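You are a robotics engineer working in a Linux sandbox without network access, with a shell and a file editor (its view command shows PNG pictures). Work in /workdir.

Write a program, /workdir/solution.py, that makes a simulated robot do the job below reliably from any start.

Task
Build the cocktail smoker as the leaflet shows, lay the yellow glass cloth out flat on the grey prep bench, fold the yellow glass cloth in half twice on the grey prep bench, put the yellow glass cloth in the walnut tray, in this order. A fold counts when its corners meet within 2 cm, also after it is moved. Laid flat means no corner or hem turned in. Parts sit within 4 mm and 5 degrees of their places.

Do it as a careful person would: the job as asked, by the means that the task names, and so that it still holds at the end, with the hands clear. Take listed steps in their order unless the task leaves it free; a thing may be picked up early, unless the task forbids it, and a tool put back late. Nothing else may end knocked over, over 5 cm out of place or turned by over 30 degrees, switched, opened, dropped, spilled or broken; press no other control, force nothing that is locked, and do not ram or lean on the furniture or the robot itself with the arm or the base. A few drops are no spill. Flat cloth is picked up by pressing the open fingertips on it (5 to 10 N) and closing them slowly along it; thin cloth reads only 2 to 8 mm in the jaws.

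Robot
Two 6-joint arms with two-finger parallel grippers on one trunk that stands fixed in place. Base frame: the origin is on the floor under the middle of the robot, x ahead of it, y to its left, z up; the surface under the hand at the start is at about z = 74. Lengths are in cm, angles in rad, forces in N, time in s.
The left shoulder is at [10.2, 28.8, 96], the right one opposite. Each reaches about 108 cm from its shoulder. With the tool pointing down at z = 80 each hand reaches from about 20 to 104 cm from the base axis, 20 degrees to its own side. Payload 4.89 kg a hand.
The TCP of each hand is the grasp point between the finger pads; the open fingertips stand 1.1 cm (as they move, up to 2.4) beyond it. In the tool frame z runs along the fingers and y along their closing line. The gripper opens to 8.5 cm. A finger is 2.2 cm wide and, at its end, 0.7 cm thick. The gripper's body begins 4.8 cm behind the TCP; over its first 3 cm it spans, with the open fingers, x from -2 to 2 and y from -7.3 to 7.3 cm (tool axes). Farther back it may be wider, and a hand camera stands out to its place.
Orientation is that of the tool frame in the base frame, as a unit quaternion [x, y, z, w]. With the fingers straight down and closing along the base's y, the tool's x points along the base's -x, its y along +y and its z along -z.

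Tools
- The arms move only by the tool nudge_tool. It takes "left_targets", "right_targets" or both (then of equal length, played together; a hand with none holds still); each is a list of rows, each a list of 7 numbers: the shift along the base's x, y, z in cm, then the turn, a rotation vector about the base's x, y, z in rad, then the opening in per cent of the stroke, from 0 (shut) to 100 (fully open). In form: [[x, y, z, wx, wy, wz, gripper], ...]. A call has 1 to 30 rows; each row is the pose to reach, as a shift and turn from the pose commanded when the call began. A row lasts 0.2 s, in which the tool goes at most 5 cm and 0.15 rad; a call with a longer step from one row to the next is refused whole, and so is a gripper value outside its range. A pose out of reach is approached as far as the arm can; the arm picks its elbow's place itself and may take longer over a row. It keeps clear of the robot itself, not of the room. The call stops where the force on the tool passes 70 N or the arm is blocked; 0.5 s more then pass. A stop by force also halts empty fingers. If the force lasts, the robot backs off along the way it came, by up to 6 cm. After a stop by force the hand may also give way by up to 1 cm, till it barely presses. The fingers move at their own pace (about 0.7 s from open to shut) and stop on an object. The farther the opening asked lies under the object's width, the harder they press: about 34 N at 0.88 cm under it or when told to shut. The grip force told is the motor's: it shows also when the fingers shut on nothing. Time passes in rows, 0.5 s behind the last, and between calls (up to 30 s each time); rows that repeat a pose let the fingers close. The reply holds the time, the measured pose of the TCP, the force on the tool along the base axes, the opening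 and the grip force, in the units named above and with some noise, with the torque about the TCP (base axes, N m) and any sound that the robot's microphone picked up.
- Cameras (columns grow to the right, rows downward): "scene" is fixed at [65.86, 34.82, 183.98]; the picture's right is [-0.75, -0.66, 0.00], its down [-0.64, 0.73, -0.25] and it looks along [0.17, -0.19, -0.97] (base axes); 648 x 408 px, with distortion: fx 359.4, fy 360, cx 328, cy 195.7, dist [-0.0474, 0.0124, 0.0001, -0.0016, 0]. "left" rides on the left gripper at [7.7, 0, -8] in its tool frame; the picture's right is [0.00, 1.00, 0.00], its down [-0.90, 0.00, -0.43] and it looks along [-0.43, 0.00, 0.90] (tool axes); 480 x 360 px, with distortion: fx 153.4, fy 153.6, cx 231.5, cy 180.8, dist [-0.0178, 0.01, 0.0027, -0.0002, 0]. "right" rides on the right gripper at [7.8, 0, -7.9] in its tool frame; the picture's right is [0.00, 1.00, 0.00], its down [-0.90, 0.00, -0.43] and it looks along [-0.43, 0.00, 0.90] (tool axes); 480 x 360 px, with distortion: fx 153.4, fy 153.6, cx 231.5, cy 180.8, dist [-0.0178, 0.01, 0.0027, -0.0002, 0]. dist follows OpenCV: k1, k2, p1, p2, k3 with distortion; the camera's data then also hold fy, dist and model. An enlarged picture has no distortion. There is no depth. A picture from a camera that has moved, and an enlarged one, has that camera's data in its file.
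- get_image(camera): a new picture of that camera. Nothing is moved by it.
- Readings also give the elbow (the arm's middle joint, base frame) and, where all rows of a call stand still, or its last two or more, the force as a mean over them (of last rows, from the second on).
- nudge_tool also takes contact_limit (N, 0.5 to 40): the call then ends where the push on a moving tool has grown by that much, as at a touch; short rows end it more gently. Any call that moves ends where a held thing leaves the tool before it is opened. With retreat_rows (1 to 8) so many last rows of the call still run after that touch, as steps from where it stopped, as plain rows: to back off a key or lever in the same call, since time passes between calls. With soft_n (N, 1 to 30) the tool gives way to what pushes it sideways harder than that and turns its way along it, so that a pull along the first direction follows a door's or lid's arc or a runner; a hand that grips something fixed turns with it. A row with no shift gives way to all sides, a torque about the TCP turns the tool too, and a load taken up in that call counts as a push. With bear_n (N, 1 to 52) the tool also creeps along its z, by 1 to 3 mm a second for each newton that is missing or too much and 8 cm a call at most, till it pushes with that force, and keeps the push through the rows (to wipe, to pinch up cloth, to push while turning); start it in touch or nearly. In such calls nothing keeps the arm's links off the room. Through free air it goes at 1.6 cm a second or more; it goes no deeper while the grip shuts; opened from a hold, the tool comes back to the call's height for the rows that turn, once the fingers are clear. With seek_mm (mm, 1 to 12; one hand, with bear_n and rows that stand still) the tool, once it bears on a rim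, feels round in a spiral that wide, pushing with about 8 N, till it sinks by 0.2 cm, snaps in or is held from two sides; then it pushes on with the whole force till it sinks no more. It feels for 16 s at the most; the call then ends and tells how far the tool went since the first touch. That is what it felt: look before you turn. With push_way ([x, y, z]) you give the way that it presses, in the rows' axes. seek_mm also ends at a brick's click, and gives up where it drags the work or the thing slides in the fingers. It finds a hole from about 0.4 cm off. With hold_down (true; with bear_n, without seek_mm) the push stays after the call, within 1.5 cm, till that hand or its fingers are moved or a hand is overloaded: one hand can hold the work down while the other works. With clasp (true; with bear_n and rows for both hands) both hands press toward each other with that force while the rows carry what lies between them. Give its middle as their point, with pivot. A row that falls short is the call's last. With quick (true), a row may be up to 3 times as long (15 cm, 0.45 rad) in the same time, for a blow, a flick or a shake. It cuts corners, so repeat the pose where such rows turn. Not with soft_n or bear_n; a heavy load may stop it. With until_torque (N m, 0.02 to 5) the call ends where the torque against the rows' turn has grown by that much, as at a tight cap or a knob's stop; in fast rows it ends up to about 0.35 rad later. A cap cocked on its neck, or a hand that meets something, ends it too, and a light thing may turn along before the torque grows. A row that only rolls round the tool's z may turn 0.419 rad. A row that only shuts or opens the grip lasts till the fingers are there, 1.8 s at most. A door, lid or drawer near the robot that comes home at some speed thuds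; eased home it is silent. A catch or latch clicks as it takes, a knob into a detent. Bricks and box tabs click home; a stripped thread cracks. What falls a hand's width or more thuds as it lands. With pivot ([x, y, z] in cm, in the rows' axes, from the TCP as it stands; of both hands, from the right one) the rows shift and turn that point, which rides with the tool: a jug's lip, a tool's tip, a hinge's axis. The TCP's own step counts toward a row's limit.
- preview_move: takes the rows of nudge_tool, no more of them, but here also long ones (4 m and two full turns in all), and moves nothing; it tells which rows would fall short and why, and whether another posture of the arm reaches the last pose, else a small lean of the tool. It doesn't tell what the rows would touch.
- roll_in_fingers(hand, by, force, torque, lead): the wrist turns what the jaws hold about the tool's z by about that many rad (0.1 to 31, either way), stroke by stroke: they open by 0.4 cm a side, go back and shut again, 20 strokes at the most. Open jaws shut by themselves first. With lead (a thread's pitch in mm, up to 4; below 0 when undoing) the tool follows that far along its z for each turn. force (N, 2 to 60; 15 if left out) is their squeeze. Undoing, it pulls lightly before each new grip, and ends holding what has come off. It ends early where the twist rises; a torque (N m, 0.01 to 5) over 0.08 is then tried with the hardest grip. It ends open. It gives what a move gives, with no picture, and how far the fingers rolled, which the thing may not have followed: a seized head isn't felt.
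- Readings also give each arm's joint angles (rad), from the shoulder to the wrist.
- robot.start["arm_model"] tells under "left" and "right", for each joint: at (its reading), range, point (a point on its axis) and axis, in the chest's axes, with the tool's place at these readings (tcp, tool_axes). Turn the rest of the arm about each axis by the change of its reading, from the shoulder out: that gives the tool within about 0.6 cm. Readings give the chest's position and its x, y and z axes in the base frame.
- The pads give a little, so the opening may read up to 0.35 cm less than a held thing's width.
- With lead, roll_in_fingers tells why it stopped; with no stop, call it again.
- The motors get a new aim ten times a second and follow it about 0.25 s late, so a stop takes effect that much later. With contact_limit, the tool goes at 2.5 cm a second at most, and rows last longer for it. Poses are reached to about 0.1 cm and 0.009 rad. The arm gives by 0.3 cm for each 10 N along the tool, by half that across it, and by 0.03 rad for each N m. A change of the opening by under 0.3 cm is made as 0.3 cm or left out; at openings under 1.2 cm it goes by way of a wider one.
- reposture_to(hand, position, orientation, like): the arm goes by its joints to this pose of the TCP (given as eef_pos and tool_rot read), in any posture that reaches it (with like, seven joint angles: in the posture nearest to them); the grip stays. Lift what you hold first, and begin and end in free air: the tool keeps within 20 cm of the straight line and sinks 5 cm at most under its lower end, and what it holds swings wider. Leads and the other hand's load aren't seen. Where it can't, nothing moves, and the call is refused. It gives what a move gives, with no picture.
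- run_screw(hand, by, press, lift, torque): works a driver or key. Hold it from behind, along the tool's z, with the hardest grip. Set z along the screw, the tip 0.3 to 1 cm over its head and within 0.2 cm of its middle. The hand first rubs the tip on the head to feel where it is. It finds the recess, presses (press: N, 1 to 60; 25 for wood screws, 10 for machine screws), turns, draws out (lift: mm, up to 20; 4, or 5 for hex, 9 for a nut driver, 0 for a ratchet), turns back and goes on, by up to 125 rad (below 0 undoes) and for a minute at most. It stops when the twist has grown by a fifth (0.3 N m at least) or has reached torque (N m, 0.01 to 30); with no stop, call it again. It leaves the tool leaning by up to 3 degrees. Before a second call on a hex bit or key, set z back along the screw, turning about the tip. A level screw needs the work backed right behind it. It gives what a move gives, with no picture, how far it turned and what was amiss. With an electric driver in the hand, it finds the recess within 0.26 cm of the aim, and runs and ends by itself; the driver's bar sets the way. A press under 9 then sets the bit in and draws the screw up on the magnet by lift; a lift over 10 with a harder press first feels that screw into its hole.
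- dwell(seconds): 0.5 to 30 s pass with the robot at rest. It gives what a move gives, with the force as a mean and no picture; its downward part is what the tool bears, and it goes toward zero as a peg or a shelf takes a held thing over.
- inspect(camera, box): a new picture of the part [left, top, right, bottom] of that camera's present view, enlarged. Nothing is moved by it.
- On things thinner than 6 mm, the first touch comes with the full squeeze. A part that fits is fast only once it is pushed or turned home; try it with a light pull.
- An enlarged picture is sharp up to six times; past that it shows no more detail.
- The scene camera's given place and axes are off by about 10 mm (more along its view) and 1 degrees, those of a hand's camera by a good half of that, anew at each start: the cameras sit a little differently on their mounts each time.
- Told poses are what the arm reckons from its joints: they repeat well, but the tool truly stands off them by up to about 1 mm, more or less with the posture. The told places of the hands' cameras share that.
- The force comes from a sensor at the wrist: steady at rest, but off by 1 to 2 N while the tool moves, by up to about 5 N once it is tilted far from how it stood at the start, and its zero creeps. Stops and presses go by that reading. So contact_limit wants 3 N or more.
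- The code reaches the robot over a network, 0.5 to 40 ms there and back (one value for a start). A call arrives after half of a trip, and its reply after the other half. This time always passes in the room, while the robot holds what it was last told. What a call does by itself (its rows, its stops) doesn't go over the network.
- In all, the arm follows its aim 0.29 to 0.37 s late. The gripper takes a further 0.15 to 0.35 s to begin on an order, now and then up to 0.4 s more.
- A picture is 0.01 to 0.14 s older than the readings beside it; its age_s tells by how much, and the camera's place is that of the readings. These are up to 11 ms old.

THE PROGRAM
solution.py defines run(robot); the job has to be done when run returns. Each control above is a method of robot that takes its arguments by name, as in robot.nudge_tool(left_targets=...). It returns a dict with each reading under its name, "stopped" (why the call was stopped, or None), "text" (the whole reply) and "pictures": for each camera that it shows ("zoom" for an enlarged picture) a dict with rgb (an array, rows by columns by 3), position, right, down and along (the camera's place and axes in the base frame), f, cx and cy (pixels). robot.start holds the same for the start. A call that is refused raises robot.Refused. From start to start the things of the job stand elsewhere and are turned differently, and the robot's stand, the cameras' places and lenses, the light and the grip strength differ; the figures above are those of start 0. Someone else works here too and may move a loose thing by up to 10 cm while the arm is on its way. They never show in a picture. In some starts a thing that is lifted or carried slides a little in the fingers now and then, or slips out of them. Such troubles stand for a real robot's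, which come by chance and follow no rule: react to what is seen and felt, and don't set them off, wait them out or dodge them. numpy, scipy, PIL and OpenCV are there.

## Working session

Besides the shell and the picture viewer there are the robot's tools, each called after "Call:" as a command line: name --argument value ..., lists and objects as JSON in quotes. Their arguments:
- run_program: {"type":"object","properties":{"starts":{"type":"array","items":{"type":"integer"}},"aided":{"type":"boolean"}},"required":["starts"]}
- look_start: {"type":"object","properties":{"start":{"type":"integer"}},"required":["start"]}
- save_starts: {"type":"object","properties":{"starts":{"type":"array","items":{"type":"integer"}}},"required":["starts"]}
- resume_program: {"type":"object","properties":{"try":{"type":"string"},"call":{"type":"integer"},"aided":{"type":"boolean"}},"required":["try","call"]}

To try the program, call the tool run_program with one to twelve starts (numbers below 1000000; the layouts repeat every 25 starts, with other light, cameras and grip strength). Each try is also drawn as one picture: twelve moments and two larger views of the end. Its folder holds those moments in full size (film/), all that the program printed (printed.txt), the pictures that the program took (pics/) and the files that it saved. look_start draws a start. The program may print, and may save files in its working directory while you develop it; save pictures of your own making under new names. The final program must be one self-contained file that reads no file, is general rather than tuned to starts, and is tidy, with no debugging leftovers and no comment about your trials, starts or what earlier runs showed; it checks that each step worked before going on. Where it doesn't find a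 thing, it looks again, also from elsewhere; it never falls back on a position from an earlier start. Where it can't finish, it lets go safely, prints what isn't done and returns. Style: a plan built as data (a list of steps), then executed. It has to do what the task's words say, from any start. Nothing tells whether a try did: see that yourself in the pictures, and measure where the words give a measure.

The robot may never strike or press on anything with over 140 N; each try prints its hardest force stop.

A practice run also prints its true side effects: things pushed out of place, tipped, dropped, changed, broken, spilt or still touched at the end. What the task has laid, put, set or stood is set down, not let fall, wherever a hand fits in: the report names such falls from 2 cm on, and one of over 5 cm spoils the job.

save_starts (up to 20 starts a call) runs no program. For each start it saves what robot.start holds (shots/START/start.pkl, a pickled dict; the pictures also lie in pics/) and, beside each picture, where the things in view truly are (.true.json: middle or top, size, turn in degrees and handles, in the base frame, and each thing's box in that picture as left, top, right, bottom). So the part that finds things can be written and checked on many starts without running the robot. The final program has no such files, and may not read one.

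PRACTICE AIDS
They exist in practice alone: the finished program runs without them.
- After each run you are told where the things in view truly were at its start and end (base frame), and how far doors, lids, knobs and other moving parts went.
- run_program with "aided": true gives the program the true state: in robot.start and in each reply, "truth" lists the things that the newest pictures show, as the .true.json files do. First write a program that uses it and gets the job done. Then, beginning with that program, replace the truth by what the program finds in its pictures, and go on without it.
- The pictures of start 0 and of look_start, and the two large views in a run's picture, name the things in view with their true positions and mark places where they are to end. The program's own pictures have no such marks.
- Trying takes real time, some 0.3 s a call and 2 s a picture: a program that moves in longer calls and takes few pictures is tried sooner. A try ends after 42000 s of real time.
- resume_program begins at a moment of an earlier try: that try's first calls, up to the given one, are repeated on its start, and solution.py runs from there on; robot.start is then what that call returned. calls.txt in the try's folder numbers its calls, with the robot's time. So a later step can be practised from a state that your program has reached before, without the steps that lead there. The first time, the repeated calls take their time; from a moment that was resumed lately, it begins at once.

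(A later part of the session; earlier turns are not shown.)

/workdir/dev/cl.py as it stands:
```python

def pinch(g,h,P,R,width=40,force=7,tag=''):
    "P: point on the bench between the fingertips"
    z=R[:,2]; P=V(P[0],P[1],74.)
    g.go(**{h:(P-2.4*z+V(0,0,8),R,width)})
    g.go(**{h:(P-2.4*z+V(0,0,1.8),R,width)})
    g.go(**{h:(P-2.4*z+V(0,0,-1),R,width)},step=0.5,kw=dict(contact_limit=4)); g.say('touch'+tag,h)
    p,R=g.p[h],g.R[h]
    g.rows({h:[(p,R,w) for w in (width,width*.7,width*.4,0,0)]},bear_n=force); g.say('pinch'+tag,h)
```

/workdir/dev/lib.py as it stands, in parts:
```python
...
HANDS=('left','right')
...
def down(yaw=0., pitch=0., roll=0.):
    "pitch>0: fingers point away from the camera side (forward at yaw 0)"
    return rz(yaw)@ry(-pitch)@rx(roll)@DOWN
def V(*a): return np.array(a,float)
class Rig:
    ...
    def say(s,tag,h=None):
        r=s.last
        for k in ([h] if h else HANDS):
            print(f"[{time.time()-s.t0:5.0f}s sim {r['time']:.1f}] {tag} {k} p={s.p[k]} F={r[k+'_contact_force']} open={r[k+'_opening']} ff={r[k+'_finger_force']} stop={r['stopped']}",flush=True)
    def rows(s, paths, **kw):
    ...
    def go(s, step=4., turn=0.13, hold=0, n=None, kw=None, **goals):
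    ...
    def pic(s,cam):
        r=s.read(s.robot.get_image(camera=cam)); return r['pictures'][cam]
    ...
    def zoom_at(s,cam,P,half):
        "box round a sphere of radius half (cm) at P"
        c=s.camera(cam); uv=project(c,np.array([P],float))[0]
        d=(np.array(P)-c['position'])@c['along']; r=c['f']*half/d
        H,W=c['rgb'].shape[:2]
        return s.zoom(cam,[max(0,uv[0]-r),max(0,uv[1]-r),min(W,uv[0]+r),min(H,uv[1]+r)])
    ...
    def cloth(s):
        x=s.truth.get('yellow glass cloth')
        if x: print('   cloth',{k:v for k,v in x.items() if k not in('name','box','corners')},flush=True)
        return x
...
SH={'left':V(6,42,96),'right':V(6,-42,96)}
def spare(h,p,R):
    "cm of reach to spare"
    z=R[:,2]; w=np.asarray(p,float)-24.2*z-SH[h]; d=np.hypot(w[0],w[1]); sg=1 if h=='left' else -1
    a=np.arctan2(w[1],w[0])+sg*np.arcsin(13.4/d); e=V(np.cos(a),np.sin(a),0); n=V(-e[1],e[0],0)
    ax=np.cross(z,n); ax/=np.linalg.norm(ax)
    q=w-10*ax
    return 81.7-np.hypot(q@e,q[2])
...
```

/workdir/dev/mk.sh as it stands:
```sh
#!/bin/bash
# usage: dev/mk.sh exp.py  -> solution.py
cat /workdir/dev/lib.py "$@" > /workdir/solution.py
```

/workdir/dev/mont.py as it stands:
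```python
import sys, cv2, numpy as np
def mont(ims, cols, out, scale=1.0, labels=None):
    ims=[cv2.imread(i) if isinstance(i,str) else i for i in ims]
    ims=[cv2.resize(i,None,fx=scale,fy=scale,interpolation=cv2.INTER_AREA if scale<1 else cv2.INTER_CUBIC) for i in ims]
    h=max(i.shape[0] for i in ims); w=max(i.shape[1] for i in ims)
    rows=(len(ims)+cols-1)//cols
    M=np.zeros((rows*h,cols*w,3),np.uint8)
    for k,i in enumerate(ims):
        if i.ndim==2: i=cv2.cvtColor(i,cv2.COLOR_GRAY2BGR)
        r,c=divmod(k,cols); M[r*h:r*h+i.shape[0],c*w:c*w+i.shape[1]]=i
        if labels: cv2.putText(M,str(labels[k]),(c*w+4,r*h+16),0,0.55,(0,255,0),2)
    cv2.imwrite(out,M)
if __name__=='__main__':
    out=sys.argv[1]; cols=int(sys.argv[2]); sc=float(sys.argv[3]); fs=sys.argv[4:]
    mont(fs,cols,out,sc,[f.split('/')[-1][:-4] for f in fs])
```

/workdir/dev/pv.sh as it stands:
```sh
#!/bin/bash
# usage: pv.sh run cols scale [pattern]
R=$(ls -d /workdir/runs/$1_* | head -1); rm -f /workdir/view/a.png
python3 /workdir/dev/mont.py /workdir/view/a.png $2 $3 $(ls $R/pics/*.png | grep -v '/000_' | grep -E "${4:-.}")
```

View /workdir/view/a.png

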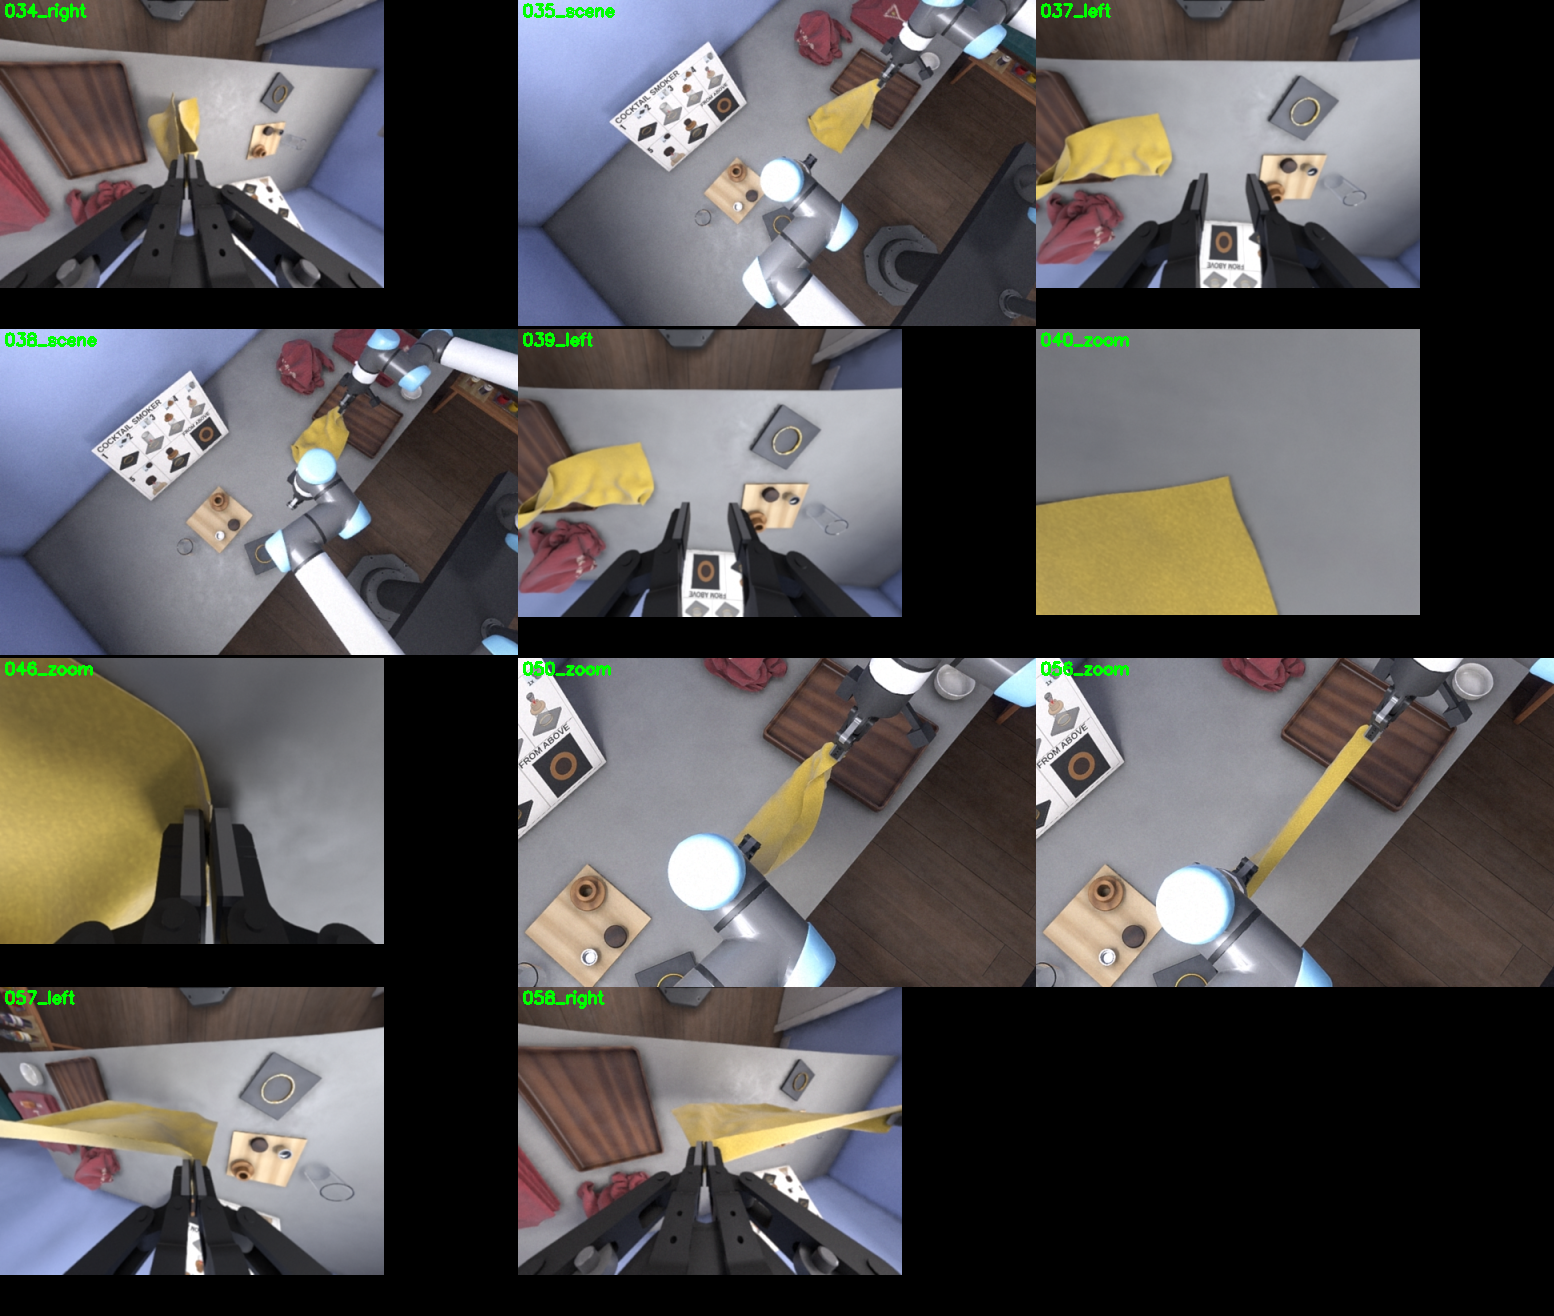

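```bash
cd /workdir; cat >> dev/cl.py <<'E'

TIP=2.4
def tip(g,h): return g.p[h]+TIP*g.R[h][:,2]
def leanc(h,p,yaw,margin=1.5,extra=None):
    o=np.asarray(p,float)-SH[h]; o[2]=0; o/=np.linalg.norm(o)
    B=down(yaw) if extra is None else Rot.from_rotvec(extra).as_matrix()@down(yaw)
    for t in np.arange(0,1.4,0.01):
        R=Rot.from_rotvec(t*np.cross(V(0,0,-1),o)).as_matrix()@B
        if spare(h,p-TIP*R[:,2],R)>margin: break
    else: print('unreachable',h,p)
    return R
def through(g,way,step=2.,turn=0.1,**kw):
    "way: list of dict hand->(tip,R,grip); straight pieces between them"
    hs=list(way[0]); paths={h:[] for h in hs}; cur={h:(tip(g,h),g.R[h],g.g[h]) for h in hs}
    for w in way:
        w={h:(np.array(w[h][0],float),cur[h][1] if w[h][1] is None else w[h][1],cur[h][2] if w[h][2] is None else w[h][2]) for h in hs}
        rv={h:Rot.from_matrix(w[h][1]@cur[h][1].T).as_rotvec() for h in hs}
        n=int(np.ceil(max(1e-3,*(max(np.linalg.norm(w[h][0]-cur[h][0])/step,np.linalg.norm(rv[h])/turn) for h in hs))))
        for h in hs:
            for a in np.arange(1,n+1)/n:
                R=Rot.from_rotvec(a*rv[h]).as_matrix()@cur[h][1]
                paths[h].append((cur[h][0]+a*(w[h][0]-cur[h][0])-TIP*R[:,2],R,w[h][2]))
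        cur=w
    r=g.rows(paths,**kw)
    for h in hs:
        e=np.linalg.norm(g.p[h]-paths[h][-1][0])
        if e>0.6: print('SHORT',h,e,r['stopped'],r['text'][-300:])
    return r
def pair(mid,ang,L,z=None,yaws=(0,0),extra=(None,None)):
    "ang: direction from right hand to left hand"
    u=V(np.cos(ang),np.sin(ang),0); out={}
    for h,s,y,e in zip(HANDS,(1,-1),yaws,extra):
        p=np.array(mid,float)+s*u*L/2
        out[h]=(p,leanc(h,p,ang-np.pi/2+y,extra=e),None)
    return out
def sides(c):
    C=np.array(c['own_corners']); print('   sides',np.linalg.norm(C-np.roll(C,-1,0),axis=1),'diag',np.linalg.norm(C[0]-C[2]),np.linalg.norm(C[1]-C[3]))
def park(g):
    g.go(left=([62,32,103],down(),None),right=([62,-32,103],down(),None))
E
cat > dev/e4.py <<'E'

def run(robot):
    g=Rig(robot); g.pic('scene'); g.g['right']=g.g['left']=0; c=g.cloth()
    L=35.3
    way=[pair([72,0,103],np.pi/2,L)]+[pair([72,-10*a,103],np.pi/2-a*1.35,L) for a in np.linspace(0.1,1,10)]
    through(g,way); g.say('turned'); g.cloth(); g.zoom_at('scene',[72,0,90],30)
    way=[pair([73+6*a,-10+22.5*a,100-25.5*min(1,a*1.1)],0.22*(1-a),L) for a in np.linspace(0,1,12)]
    through(g,way,step=1.5); g.say('laid'); g.cloth(); g.zoom_at('scene',[79,0,74],28)
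    g.go(left=(None,None,40),right=(None,None,40),hold=3); g.cloth()
    g.go(left=(g.p['left']+V(-2,3,10),None,None),right=(g.p['right']+V(0,0,10),None,None),step=2); g.cloth()
    park(g)
    g.zoom_at('scene',[79,0,74],28); sides(g.cloth())
E
dev/mk.sh dev/cl.py dev/e4.py
```

```text
(no output)
```

Call:
resume_program --try "runs/006_start0" --call 45 --aided true

```text
start 0: the program ran to its end; ended at 82 s after 13 calls; force stops 0; side effects: none; picture: runs/007_start0/film.png
truly, at the start (base frame, cm): serving slate middle [67.6, 31.7, 75.1], turned -116.0 degrees; small rocks glass middle [90.2, 48.8, 77.8], turned -44.0 degrees; oak smoker top middle [93.7, 28.8, 77.0], turned -179.0 degrees; steel burner cup middle [84.3, 37.9, 76.2], turned -179.0 degrees; dark smoker lid middle [83.4, 31.5, 75.9], turned 87.0 degrees; yellow glass cloth middle [81.9, -1.3, 76.0], its own corners [[84.1, -10.0, 74.1], [72.7, -2.2, 74.4], [70.1, -5.6, 74.4], [95.0, 2.1, 74.1]], 34% lying open; grey prep bench top [96.8, 2.3, 74.0], turned -90.0 degrees; cloth tray top [75.5, -36.6, 74.6], turned -86.0 degrees; walnut tray middle [75.5, -36.6, 75.3], turned -86.0 degrees; smoker board middle [89.4, 33.5, 74.4], turned -89.0 degrees
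truly, at the end (base frame, cm): serving slate middle [67.6, 31.7, 75.1], turned -116.0 degrees; small rocks glass middle [90.2, 48.8, 77.8], turned -44.0 degrees; oak smoker top middle [93.7, 28.8, 77.0], turned -179.0 degrees; steel burner cup middle [84.3, 37.9, 76.2], turned -179.0 degrees; dark smoker lid middle [83.4, 31.5, 75.9], turned 87.0 degrees; yellow glass cloth middle [78.3, 3.4, 74.3], its own corners [[96.0, -11.9, 74.1], [56.7, -6.4, 74.1], [60.1, 13.5, 74.3], [98.6, 14.3, 74.1]], 90% lying open; grey prep bench top [96.8, 2.3, 74.0], turned -90.0 degrees; cloth tray top [75.5, -36.6, 74.6], turned -86.0 degrees; walnut tray middle [75.5, -36.6, 75.3], turned -86.0 degrees; smoker board middle [89.4, 33.5, 74.4], turned -89.0 degrees; small white bowl middle [65.3, -62.2, 75.4], turned 180.0 degrees
   cloth {'centre': [73.6, 0.1, 93.4], 'top_z': 105.4, 'own_corners': [[76.1, 19.0, 80.5], [74.0, -19.7, 81.2], [70.7, -18.1, 105.0], [71.9, 18.1, 103.1]], 'lies_open': 0.2}
[   19s sim 66.3] turned left p=[ 88.31  -5.49 105.23] F=[-3.0, 1.0, -0.6] open=0.25 ff=34.3 stop=None
[   19s sim 66.3] turned right p=[ 54.89 -13.96 105.39] F=[2.7, 0.1, -0.3] open=0.2 ff=4.5 stop=None
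   cloth {'centre': [72.7, -11.8, 92.9], 'top_z': 104.6, 'own_corners': [[92.1, -12.9, 81.3], [53.4, -15.4, 80.4], [54.6, -12.7, 104.3], [89.8, -5.9, 102.8]], 'lies_open': 0.21}
[   52s sim 74.9] laid left p=[96.27 12.6  76.81] F=[-4.0, 0.2, 0.2] open=0.2 ff=34.1 stop=None
[   52s sim 74.9] laid right p=[61.3  12.47 76.91] F=[2.9, -0.2, 0.2] open=0.2 ff=4.7 stop=None
   cloth {'centre': [78.2, 3.2, 74.3], 'top_z': 76.5, 'own_corners': [[95.9, -12.0, 74.1], [56.6, -6.4, 74.1], [61.3, 13.7, 75.9], [97.4, 12.5, 74.1]], 'lies_open': 0.85}
   cloth {'centre': [78.3, 3.3, 74.3], 'top_z': 76.2, 'own_corners': [[96.0, -11.9, 74.1], [56.7, -6.4, 74.1], [60.4, 13.3, 74.1], [98.5, 14.1, 74.1]], 'lies_open': 0.89}
   cloth {'centre': [78.3, 3.4, 74.3], 'top_z': 76.3, 'own_corners': [[96.0, -11.9, 74.1], [56.7, -6.4, 74.1], [60.1, 13.5, 74.3], [98.6, 14.3, 74.1]], 'lies_open': 0.9}
   cloth {'centre': [78.3, 3.4, 74.3], 'top_z': 76.3, 'own_corners': [[96.0, -11.9, 74.1], [56.7, -6.4, 74.1], [60.1, 13.5, 74.3], [98.6, 14.3, 74.1]], 'lies_open': 0.9}
   sides [39.68 20.19 38.51 26.33] diag 43.977380549550695 46.7343556711762
```

```bash
cd /workdir; dev/pv.sh 007 3 1 zoom; tail -3 runs/007_start0/calls.txt
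```

```text
56 78.9 s nudge_tool
57 82.4 s nudge_tool
58 82.4 s inspect
```

View /workdir/view/a.png

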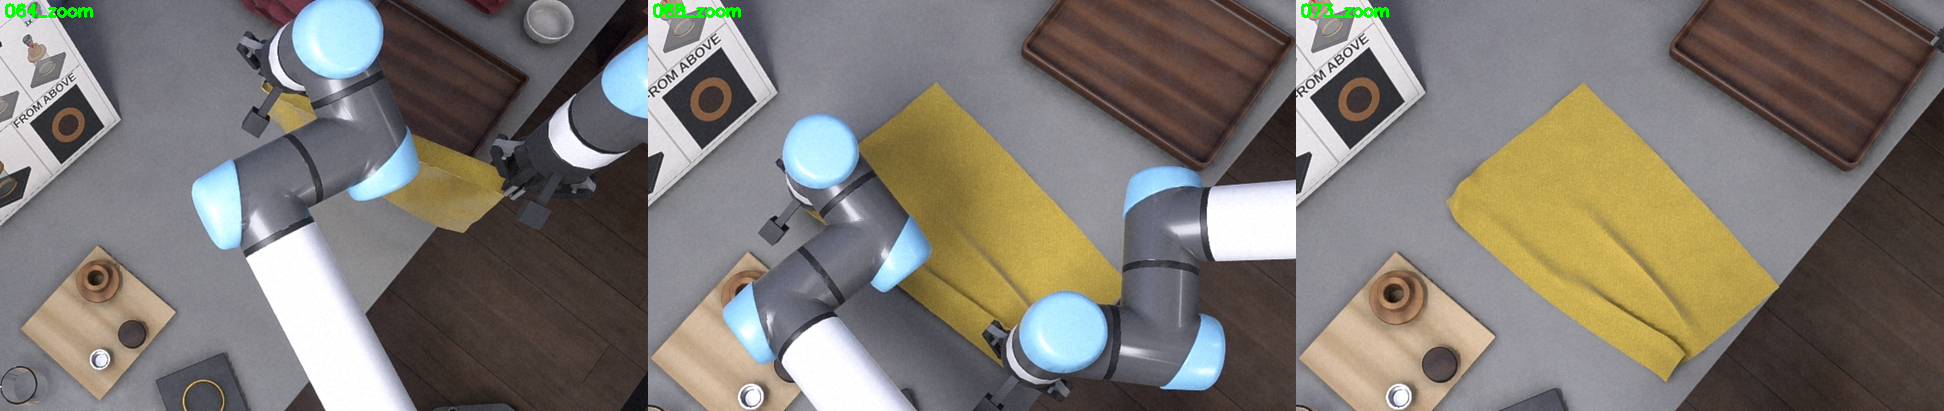

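```bash
cd /workdir; cat >> dev/cl.py <<'E'
def slide(g,h,P,Q,yaw=0.,force=4,width=0):
    P=V(P[0],P[1],74.); Q=V(Q[0],Q[1],74.)
    R=leanc(h,max((P,Q),key=lambda p:np.linalg.norm(p-SH[h])),yaw); z=R[:,2]
    g.go(**{h:(P-TIP*z+V(0,0,8),R,width)})
    g.go(**{h:(P-TIP*z+V(0,0,1.8),R,width)})
    g.go(**{h:(P-TIP*z+V(0,0,-1),R,width)},step=0.5,kw=dict(contact_limit=3)); g.say('touch',h)
    g.go(**{h:(g.p[h]+Q-P,None,None)},step=0.8,kw=dict(bear_n=force,push_way=[0,0,-1])); g.say('slid',h)
    g.go(**{h:(g.p[h]+V(0,0,8),None,None)})
E
cat > dev/e5.py <<'E'

def run(robot):
    g=Rig(robot); g.pic('scene'); c=g.cloth()
    C=np.array(c['own_corners'])
    g.go(left=([62,16,95],down(),0))
    P=C[2]+V(1.5,-1.2,0)
    slide(g,'left',P,P+V(0,6.5,0)); sides(g.cloth())
    park(g); g.zoom_at('scene',[79,0,74],28)
    C=np.array(g.cloth()['own_corners'])
    P=C[3]+V(-1.2,-1.2,0)
    slide(g,'left',P,P+V(2,2,0)); sides(g.cloth())
    park(g); g.zoom_at('scene',[79,0,74],28)
    C=np.array(g.cloth()['own_corners'])
    P=C[0]+V(-1.2,1.2,0)
    slide(g,'right',P,P+V(2,-2,0)); sides(g.cloth())
    park(g); g.zoom_at('scene',[79,0,74],28)
E
dev/mk.sh dev/cl.py dev/e5.py
```

```text
(no output)
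```

Call:
resume_program --try "runs/007_start0" --call 58 --aided true

```text
start 0: the program ran to its end; ended at 119 s after 26 calls; force stops 0; side effects: none; picture: runs/008_start0/film.png
truly, at the start (base frame, cm): serving slate middle [67.6, 31.7, 75.1], turned -116.0 degrees; small rocks glass middle [90.2, 48.8, 77.8], turned -44.0 degrees; oak smoker top middle [93.7, 28.8, 77.0], turned -179.0 degrees; steel burner cup middle [84.3, 37.9, 76.2], turned -179.0 degrees; dark smoker lid middle [83.4, 31.5, 75.9], turned 87.0 degrees; yellow glass cloth middle [81.9, -1.3, 76.0], its own corners [[84.1, -10.0, 74.1], [72.7, -2.2, 74.4], [70.1, -5.6, 74.4], [95.0, 2.1, 74.1]], 34% lying open; grey prep bench top [96.8, 2.3, 74.0], turned -90.0 degrees; cloth tray top [75.5, -36.6, 74.6], turned -86.0 degrees; walnut tray middle [75.5, -36.6, 75.3], turned -86.0 degrees; smoker board middle [89.4, 33.5, 74.4], turned -89.0 degrees
truly, at the end (base frame, cm): serving slate middle [67.6, 31.7, 75.1], turned -116.0 degrees; small rocks glass middle [90.2, 48.8, 77.8], turned -44.0 degrees; oak smoker top middle [93.7, 28.8, 77.0], turned -179.0 degrees; steel burner cup middle [84.3, 37.9, 76.2], turned -179.0 degrees; dark smoker lid middle [83.4, 31.5, 75.9], turned 87.0 degrees; yellow glass cloth middle [81.4, 3.7, 74.1], its own corners [[99.9, -11.8, 74.1], [60.2, -7.9, 74.1], [63.2, 19.2, 74.1], [102.1, 15.4, 74.1]], 100% lying open; grey prep bench top [96.8, 2.3, 74.0], turned -90.0 degrees; cloth tray top [75.5, -36.6, 74.6], turned -86.0 degrees; walnut tray middle [75.5, -36.6, 75.3], turned -86.0 degrees; smoker board middle [89.4, 33.5, 74.4], turned -89.0 degrees; small white bowl middle [65.3, -62.2, 75.4], turned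 180.0 degrees
   cloth {'centre': [78.3, 3.4, 74.3], 'top_z': 76.3, 'own_corners': [[96.0, -11.9, 74.1], [56.7, -6.4, 74.1], [60.1, 13.5, 74.3], [98.6, 14.3, 74.1]], 'lies_open': 0.9}
[   10s sim 88.4] touch left p=[61.63 12.26 76.55] F=[-0.1, -0.1, 2.2] open=0.0 ff=27.5 stop=stopped in row 6 (left hand): the force on the tool changed by as much as was asked; the commanded pose now lies on the row's line, as far along as the tool got
[   17s sim 90.9] slid left p=[61.58 18.76 76.47] F=[-0.2, -1.1, 3.6] open=0.0 ff=27.7 stop=None
   cloth {'centre': [78.0, 4.1, 74.1], 'top_z': 75.8, 'own_corners': [[95.9, -11.6, 74.1], [56.6, -6.8, 74.1], [60.2, 20.0, 74.1], [98.7, 14.4, 74.1]], 'lies_open': 0.99}
   sides [39.59 27.04 38.91 26.15] diag 47.676514134319845 47.13650390090466
   cloth {'centre': [78.0, 4.1, 74.1], 'top_z': 75.8, 'own_corners': [[95.9, -11.6, 74.1], [56.6, -6.8, 74.1], [60.2, 20.0, 74.1], [98.7, 14.4, 74.1]], 'lies_open': 0.99}
[   29s sim 99.7] touch left p=[97.   13.39 76.56] F=[-1.4, 1.0, 1.7] open=0.0 ff=27.3 stop=stopped in row 5 (left hand): the force on the tool changed by as much as was asked; the commanded pose now lies on the row's line, as far along as the tool got
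[   33s sim 101.1] slid left p=[98.91 15.36 76.53] F=[-1.6, -0.1, 3.8] open=0.0 ff=27.7 stop=None
   cloth {'centre': [79.8, 5.2, 74.1], 'top_z': 74.9, 'own_corners': [[98.0, -10.1, 74.1], [58.6, -6.5, 74.1], [61.5, 20.6, 74.1], [100.5, 17.0, 74.1]], 'lies_open': 1.0}
   sides [39.56 27.25 39.17 27.22] diag 47.69423445239477 48.04019150669572
   cloth {'centre': [79.8, 5.2, 74.1], 'top_z': 74.9, 'own_corners': [[98.0, -10.1, 74.1], [58.6, -6.5, 74.1], [61.5, 20.6, 74.1], [100.5, 17.0, 74.1]], 'lies_open': 1.0}
[   46s sim 113.1] touch right p=[96.18 -9.1  76.69] F=[0.7, -1.4, 1.2] open=0.0 ff=27.5 stop=stopped in row 5 (right hand): the force on the tool changed by as much as was asked; the commanded pose now lies on the row's line, as far along as the tool got
[   50s sim 114.5] slid right p=[ 98.13 -11.12  76.64] F=[-0.7, -0.1, 3.2] open=0.0 ff=27.3 stop=None
   cloth {'centre': [81.4, 3.7, 74.1], 'top_z': 74.9, 'own_corners': [[99.9, -11.8, 74.1], [60.2, -7.9, 74.1], [63.2, 19.2, 74.1], [102.1, 15.4, 74.1]], 'lies_open': 1.0}
   sides [39.89 27.27 39.09 27.29] diag 48.04050374423649 47.94267410147247
```

```bash
cd /workdir; dev/pv.sh 008 3 1 zoom; tail -3 runs/008_start0/calls.txt
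```

```text
82 115.6 s nudge_tool
83 118.7 s nudge_tool
84 118.7 s inspect
```

View /workdir/view/a.png

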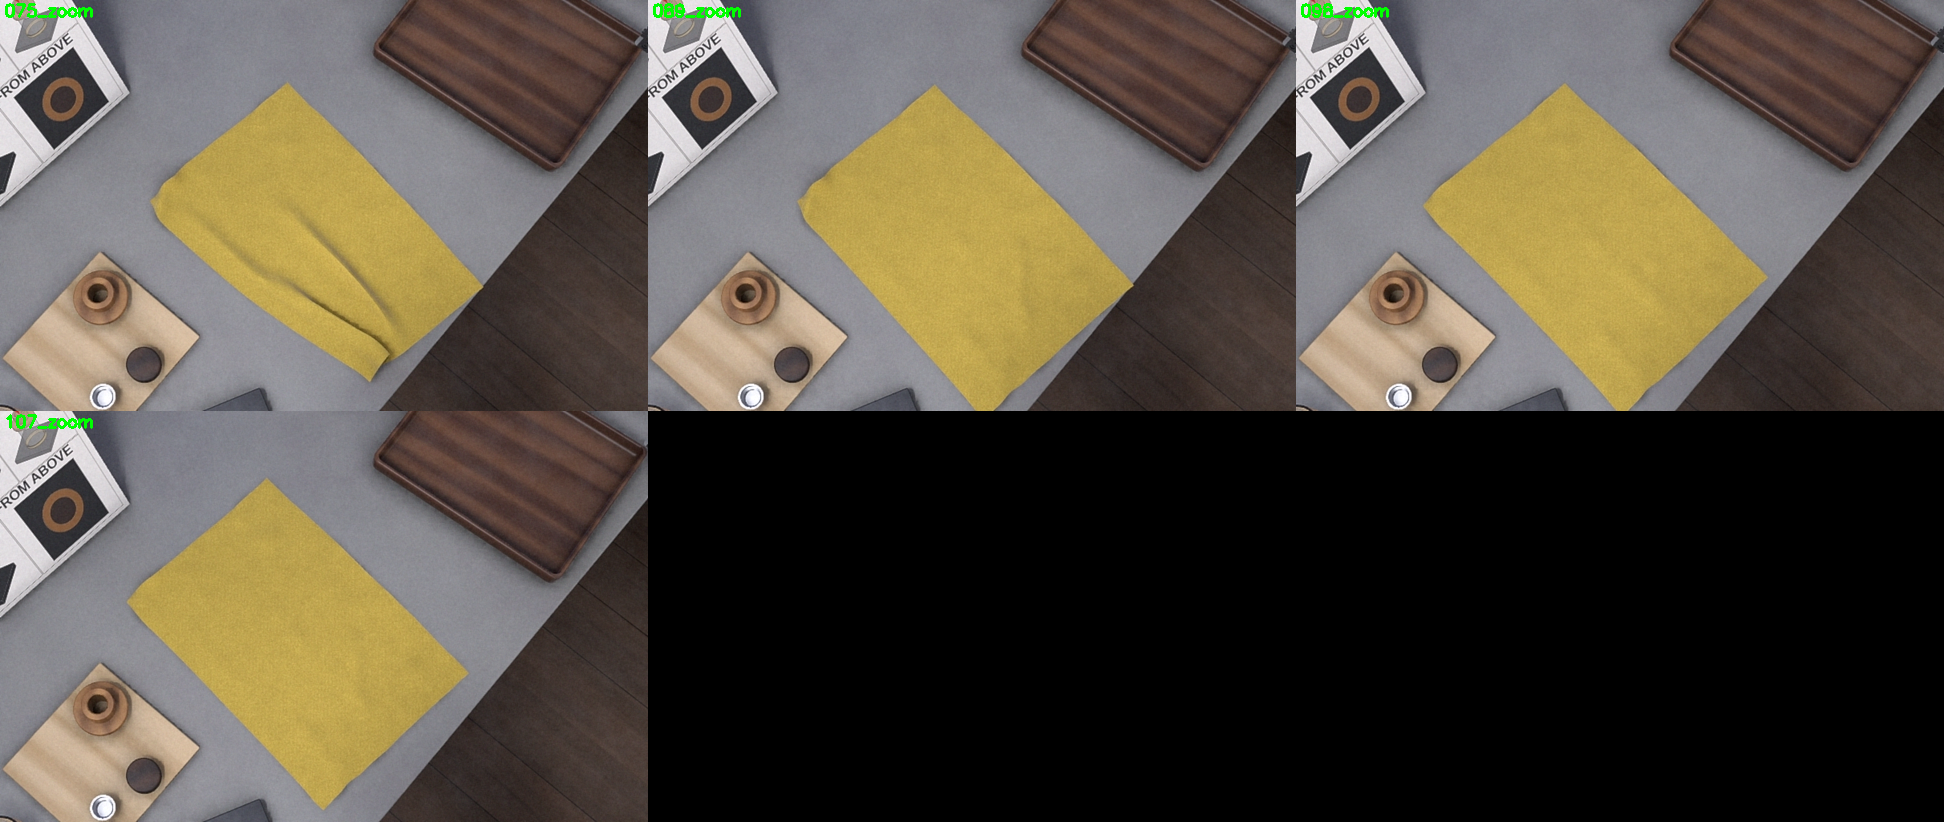

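```bash
cd /workdir; cat >> dev/cl.py <<'E'
def pinch2(g,spots,width=35,force=6):
    "spots: hand->(P,R)"
    T={h:(V(P[0],P[1],74.)-TIP*R[:,2],R) for h,(P,R) in spots.items()}
    g.go(**{h:(p+V(0,0,8),R,width) for h,(p,R) in T.items()})
    g.go(**{h:(p+V(0,0,1.8),R,width) for h,(p,R) in T.items()})
    for h,(p,R) in T.items():
        g.go(**{h:(p+V(0,0,-1),R,width)},step=0.5,kw=dict(contact_limit=3))
    g.rows({h:[(g.p[h],g.R[h],w) for w in (width,width*.7,width*.4,0,0)] for h in T},bear_n=force,push_way=[0,0,-1]); g.say('pinch')
def gaps(c):
    C=np.array(c['own_corners']); print('   gaps',{f'{i}{j}':round(float(np.linalg.norm(C[i]-C[j])),1) for i in range(4) for j in range(i)})
E
cat > dev/e6.py <<'E'

def run(robot):
    g=Rig(robot); g.pic('scene'); c=g.cloth()
    C=np.array(c['own_corners'])
    A=(C[2]+C[3])/2; B=(C[0]+C[1])/2; u=(A-B)/np.linalg.norm(A-B); ang=np.arctan2(u[1],u[0])
    A=A-1.6*u; B=B+1.6*u; L=np.linalg.norm(A-B); mid=(A+B)/2
    Y=(np.pi/2,np.pi/2)
    w=pair(mid,ang,L,yaws=Y)
    g.go(left=(w['left'][0]+V(-3,0,20),w['left'][1],35),right=(w['right'][0]+V(-3,0,20),w['right'][1],35))
    pinch2(g,{h:w[h][:2] for h in w}); g.cloth()
    g.zoom_at('left',tip(g,'left'),6); g.zoom_at('right',tip(g,'right'),6)
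    through(g,[pair(mid+V(0,0,z),ang,L,yaws=Y) for z in (3,10,17,24)]); g.say('up'); gaps(g.cloth())
    g.zoom_at('scene',mid+V(0,0,12),25); g.pic('right')
    f=V(u[1],-u[0],0)
    through(g,[pair(mid+f*(3-x)+V(0,0,z),ang,L,yaws=Y) for x,z in ((0,21),(4,17),(12,10),(19,4),(23,0.8))],step=1.5); g.say('laid'); gaps(g.cloth())
    g.zoom_at('right',tip(g,'right'),8)
    g.go(left=(None,None,30),right=(None,None,30),hold=3); gaps(g.cloth())
    g.go(left=(g.p['left']+V(0,0,10),None,None),right=(g.p['right']+V(0,0,10),None,None),step=2)
    g.go(left=(g.p['left']+V(0,0,15),None,None),right=(g.p['right']+V(0,0,15),None,None))
    park(g)
    g.zoom_at('scene',[72,3,74],20); gaps(g.cloth())
E
dev/mk.sh dev/cl.py dev/e6.py
```

```text
(no output)
```

Call:
resume_program --try "runs/008_start0" --call 84 --aided true

```text
start 0: the program ran to its end; ended at 153 s after 22 calls; force stops 0; side effects: none; picture: runs/009_start0/film.png
truly, at the start (base frame, cm): serving slate middle [67.6, 31.7, 75.1], turned -116.0 degrees; small rocks glass middle [90.2, 48.8, 77.8], turned -44.0 degrees; oak smoker top middle [93.7, 28.8, 77.0], turned -179.0 degrees; steel burner cup middle [84.3, 37.9, 76.2], turned -179.0 degrees; dark smoker lid middle [83.4, 31.5, 75.9], turned 87.0 degrees; yellow glass cloth middle [81.9, -1.3, 76.0], its own corners [[84.1, -10.0, 74.1], [72.7, -2.2, 74.4], [70.1, -5.6, 74.4], [95.0, 2.1, 74.1]], 34% lying open; grey prep bench top [96.8, 2.3, 74.0], turned -90.0 degrees; cloth tray top [75.5, -36.6, 74.6], turned -86.0 degrees; walnut tray middle [75.5, -36.6, 75.3], turned -86.0 degrees; smoker board middle [89.4, 33.5, 74.4], turned -89.0 degrees
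truly, at the end (base frame, cm): serving slate middle [67.6, 31.7, 75.1], turned -116.0 degrees; small rocks glass middle [90.2, 48.8, 77.8], turned -44.0 degrees; oak smoker top middle [93.7, 28.8, 77.0], turned -179.0 degrees; steel burner cup middle [84.3, 37.9, 76.2], turned -179.0 degrees; dark smoker lid middle [83.4, 31.5, 75.9], turned 87.0 degrees; yellow glass cloth middle [70.4, 4.4, 74.3], its own corners [[78.0, -11.0, 74.1], [78.2, -9.6, 74.1], [80.1, 18.0, 74.1], [80.5, 13.9, 74.1]], 51% lying open; grey prep bench top [96.8, 2.3, 74.0], turned -90.0 degrees; cloth tray top [75.5, -36.6, 74.6], turned -86.0 degrees; walnut tray middle [75.5, -36.6, 75.3], turned -86.0 degrees; smoker board middle [89.4, 33.5, 74.4], turned -89.0 degrees; small white bowl middle [65.3, -62.2, 75.4], turned 180.0 degrees
   cloth {'centre': [81.4, 3.7, 74.1], 'top_z': 74.9, 'own_corners': [[99.9, -11.8, 74.1], [60.2, -7.9, 74.1], [63.2, 19.2, 74.1], [102.1, 15.4, 74.1]], 'lies_open': 1.0}
[   38s sim 134.9] pinch left p=[82.58 15.62 76.44] F=[-0.3, -0.7, 6.1] open=0.25 ff=3.2 stop=None
[   38s sim 134.9] pinch right p=[80.24 -8.25 76.52] F=[0.8, 0.3, 5.1] open=0.28 ff=3.6 stop=None
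   cloth {'centre': [81.5, 3.4, 74.2], 'top_z': 75.6, 'own_corners': [[98.1, -12.4, 74.1], [61.9, -8.4, 74.1], [64.6, 18.9, 74.1], [101.1, 14.8, 74.1]], 'lies_open': 0.93}
[   54s sim 138.6] up left p=[ 82.47  15.74 100.21] F=[0.0, -0.1, 0.1] open=0.15 ff=33.9 stop=None
[   54s sim 138.6] up right p=[ 80.17  -8.25 100.14] F=[-0.2, -0.3, 0.0] open=0.28 ff=3.6 stop=None
   cloth {'centre': [81.6, 3.5, 88.9], 'top_z': 99.1, 'own_corners': [[79.1, -9.6, 79.3], [78.2, -9.3, 79.2], [84.4, 16.4, 79.7], [83.8, 15.2, 80.7]], 'lies_open': 0.1}
   gaps {'10': 1.0, '20': 26.5, '21': 26.4, '30': 25.3, '31': 25.2, '32': 1.7}
[   77s sim 144.6] laid left p=[62.61 17.57 77.34] F=[0.2, -0.4, 0.9] open=0.15 ff=34.5 stop=None
[   77s sim 144.6] laid right p=[60.28 -6.37 77.32] F=[0.2, -0.8, 0.5] open=0.28 ff=3.9 stop=None
   cloth {'centre': [70.3, 4.4, 74.3], 'top_z': 76.2, 'own_corners': [[78.0, -11.0, 74.1], [78.2, -9.6, 74.2], [80.0, 18.1, 74.1], [80.5, 14.0, 74.1]], 'lies_open': 0.51}
   gaps {'10': 1.4, '20': 29.2, '21': 27.8, '30': 25.1, '31': 23.7, '32': 4.1}
   cloth {'centre': [70.4, 4.4, 74.3], 'top_z': 76.7, 'own_corners': [[78.0, -11.0, 74.1], [78.2, -9.6, 74.1], [80.1, 18.0, 74.1], [80.5, 13.9, 74.1]], 'lies_open': 0.51}
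   gaps {'10': 1.4, '20': 29.1, '21': 27.7, '30': 25.0, '31': 23.6, '32': 4.1}
   cloth {'centre': [70.4, 4.4, 74.3], 'top_z': 76.7, 'own_corners': [[78.0, -11.0, 74.1], [78.2, -9.6, 74.1], [80.1, 18.0, 74.1], [80.5, 13.9, 74.1]], 'lies_open': 0.51}
   gaps {'10': 1.4, '20': 29.1, '21': 27.7, '30': 25.0, '31': 23.6, '32': 4.1}
```

```bash
cd /workdir; dev/pv.sh 009 3 1 'zoom|right'; tail -23 runs/009_start0/calls.txt | tr '\n' ';'
```

```text
84 118.7 s inspect;85 118.8 s get_image;86 121.9 s nudge_tool;87 123.2 s nudge_tool;88 124.2 s nudge_tool;89 126.0 s nudge_tool;90 127.8 s nudge_tool;91 134.9 s nudge_tool;92 134.9 s get_image;93 135.0 s get_image;94 135.0 s get_image;95 135.1 s inspect;96 135.1 s inspect;97 138.6 s nudge_tool;98 138.6 s inspect;99 138.7 s get_image;100 144.6 s nudge_tool;101 144.6 s inspect;102 146.5 s nudge_tool;103 148.2 s nudge_tool;104 149.7 s nudge_tool;105 152.7 s nudge_tool;106 152.8 s inspect;
```

View /workdir/view/a.png

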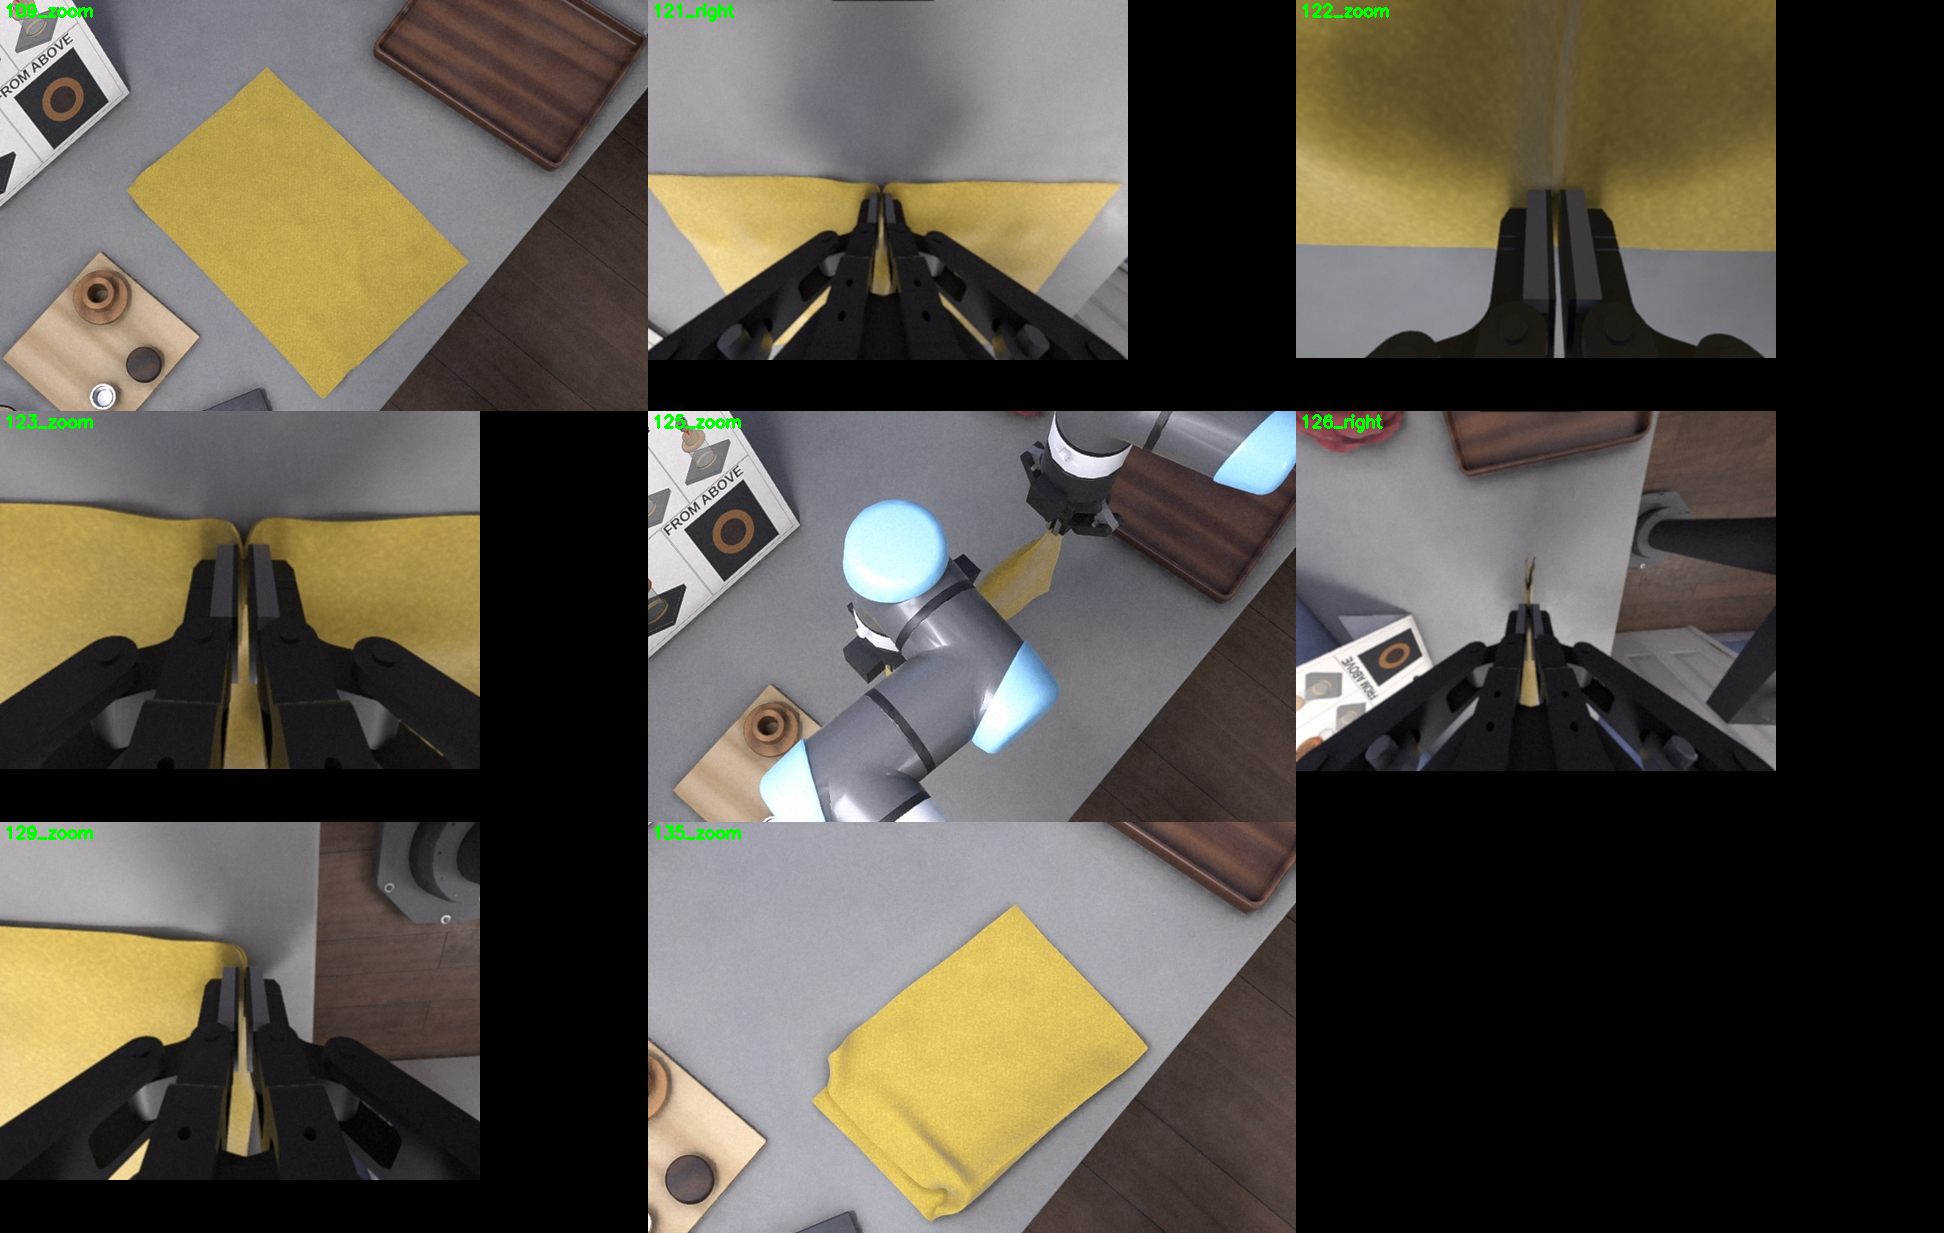

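```bash
cd /workdir; cat > dev/e7.py <<'E'

def run(robot):
    g=Rig(robot); g.pic('scene'); c=g.cloth()
    C=np.array(c['own_corners'])
    g.go(left=([75,16,95],down(),0))
    P=C[3]+V(-1.3,-0.9,0)
    slide(g,'left',P,P+V(0,4,0),force=2,yaw=np.pi/2); gaps(g.cloth())
    park(g); g.zoom_at('scene',[72,3,74],20)
    C=np.array(g.cloth()['own_corners'])
    P=C[0]+V(-1.3,1.2,0)
    slide(g,'right',P,P+V(0,1.5,0),force=2,yaw=np.pi/2); gaps(g.cloth())
    park(g); g.zoom_at('scene',[72,3,74],20)
E
dev/mk.sh dev/cl.py dev/e7.py
```

```text
(no output)
```

Call:
resume_program --try "runs/009_start0" --call 106 --aided true

```text
start 0: the program ran to its end; ended at 181 s after 19 calls; force stops 0; side effects: none; picture: runs/010_start0/film.png
truly, at the start (base frame, cm): serving slate middle [67.6, 31.7, 75.1], turned -116.0 degrees; small rocks glass middle [90.2, 48.8, 77.8], turned -44.0 degrees; oak smoker top middle [93.7, 28.8, 77.0], turned -179.0 degrees; steel burner cup middle [84.3, 37.9, 76.2], turned -179.0 degrees; dark smoker lid middle [83.4, 31.5, 75.9], turned 87.0 degrees; yellow glass cloth middle [81.9, -1.3, 76.0], its own corners [[84.1, -10.0, 74.1], [72.7, -2.2, 74.4], [70.1, -5.6, 74.4], [95.0, 2.1, 74.1]], 34% lying open; grey prep bench top [96.8, 2.3, 74.0], turned -90.0 degrees; cloth tray top [75.5, -36.6, 74.6], turned -86.0 degrees; walnut tray middle [75.5, -36.6, 75.3], turned -86.0 degrees; smoker board middle [89.4, 33.5, 74.4], turned -89.0 degrees
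truly, at the end (base frame, cm): serving slate middle [67.6, 31.7, 75.1], turned -116.0 degrees; small rocks glass middle [90.2, 48.8, 77.8], turned -44.0 degrees; oak smoker top middle [93.7, 28.8, 77.0], turned -179.0 degrees; steel burner cup middle [84.3, 37.9, 76.2], turned -179.0 degrees; dark smoker lid middle [83.4, 31.5, 75.9], turned 87.0 degrees; yellow glass cloth middle [71.4, 7.4, 74.3], its own corners [[80.6, -6.9, 74.1], [80.6, -5.4, 74.1], [79.6, 22.0, 74.1], [79.9, 18.3, 74.1]], 51% lying open; grey prep bench top [96.8, 2.3, 74.0], turned -90.0 degrees; cloth tray top [75.5, -36.6, 74.6], turned -86.0 degrees; walnut tray middle [75.5, -36.6, 75.3], turned -86.0 degrees; smoker board middle [89.4, 33.5, 74.4], turned -89.0 degrees; small white bowl middle [65.3, -62.2, 75.4], turned 180.0 degrees
   cloth {'centre': [70.4, 4.4, 74.3], 'top_z': 76.7, 'own_corners': [[78.0, -11.0, 74.1], [78.2, -9.6, 74.1], [80.1, 18.0, 74.1], [80.5, 13.9, 74.1]], 'lies_open': 0.51}
[   11s sim 162.7] touch left p=[79.23 12.95 76.54] F=[0.3, 0.4, 2.3] open=0.0 ff=25.9 stop=stopped in row 6 (left hand): the force on the tool changed by as much as was asked; the commanded pose now lies on the row's line, as far along as the tool got
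[   16s sim 164.4] slid left p=[79.2  16.9  76.54] F=[0.0, -1.3, 2.4] open=0.0 ff=26.1 stop=None
   cloth {'centre': [71.4, 7.3, 74.3], 'top_z': 76.7, 'own_corners': [[80.6, -7.2, 74.1], [80.6, -5.7, 74.1], [79.6, 22.0, 74.1], [79.9, 18.3, 74.1]], 'lies_open': 0.52}
   gaps {'10': 1.5, '20': 29.2, '21': 27.7, '30': 25.5, '31': 24.0, '32': 3.7}
   cloth {'centre': [71.4, 7.3, 74.3], 'top_z': 76.7, 'own_corners': [[80.6, -7.2, 74.1], [80.6, -5.7, 74.1], [79.6, 22.0, 74.1], [79.9, 18.3, 74.1]], 'lies_open': 0.52}
[   29s sim 175.2] touch right p=[79.35 -6.   76.57] F=[-0.4, -0.7, 1.9] open=0.0 ff=27.0 stop=stopped in row 6 (right hand): the force on the tool changed by as much as was asked; the commanded pose now lies on the row's line, as far along as the tool got
[   33s sim 176.2] slid right p=[79.31 -4.59 76.58] F=[-0.3, -1.5, 2.2] open=0.0 ff=28.0 stop=None
   cloth {'centre': [71.4, 7.4, 74.3], 'top_z': 76.8, 'own_corners': [[80.6, -6.9, 74.1], [80.6, -5.4, 74.1], [79.6, 22.0, 74.1], [79.9, 18.3, 74.1]], 'lies_open': 0.51}
   gaps {'10': 1.5, '20': 28.9, '21': 27.4, '30': 25.2, '31': 23.7, '32': 3.7}
```

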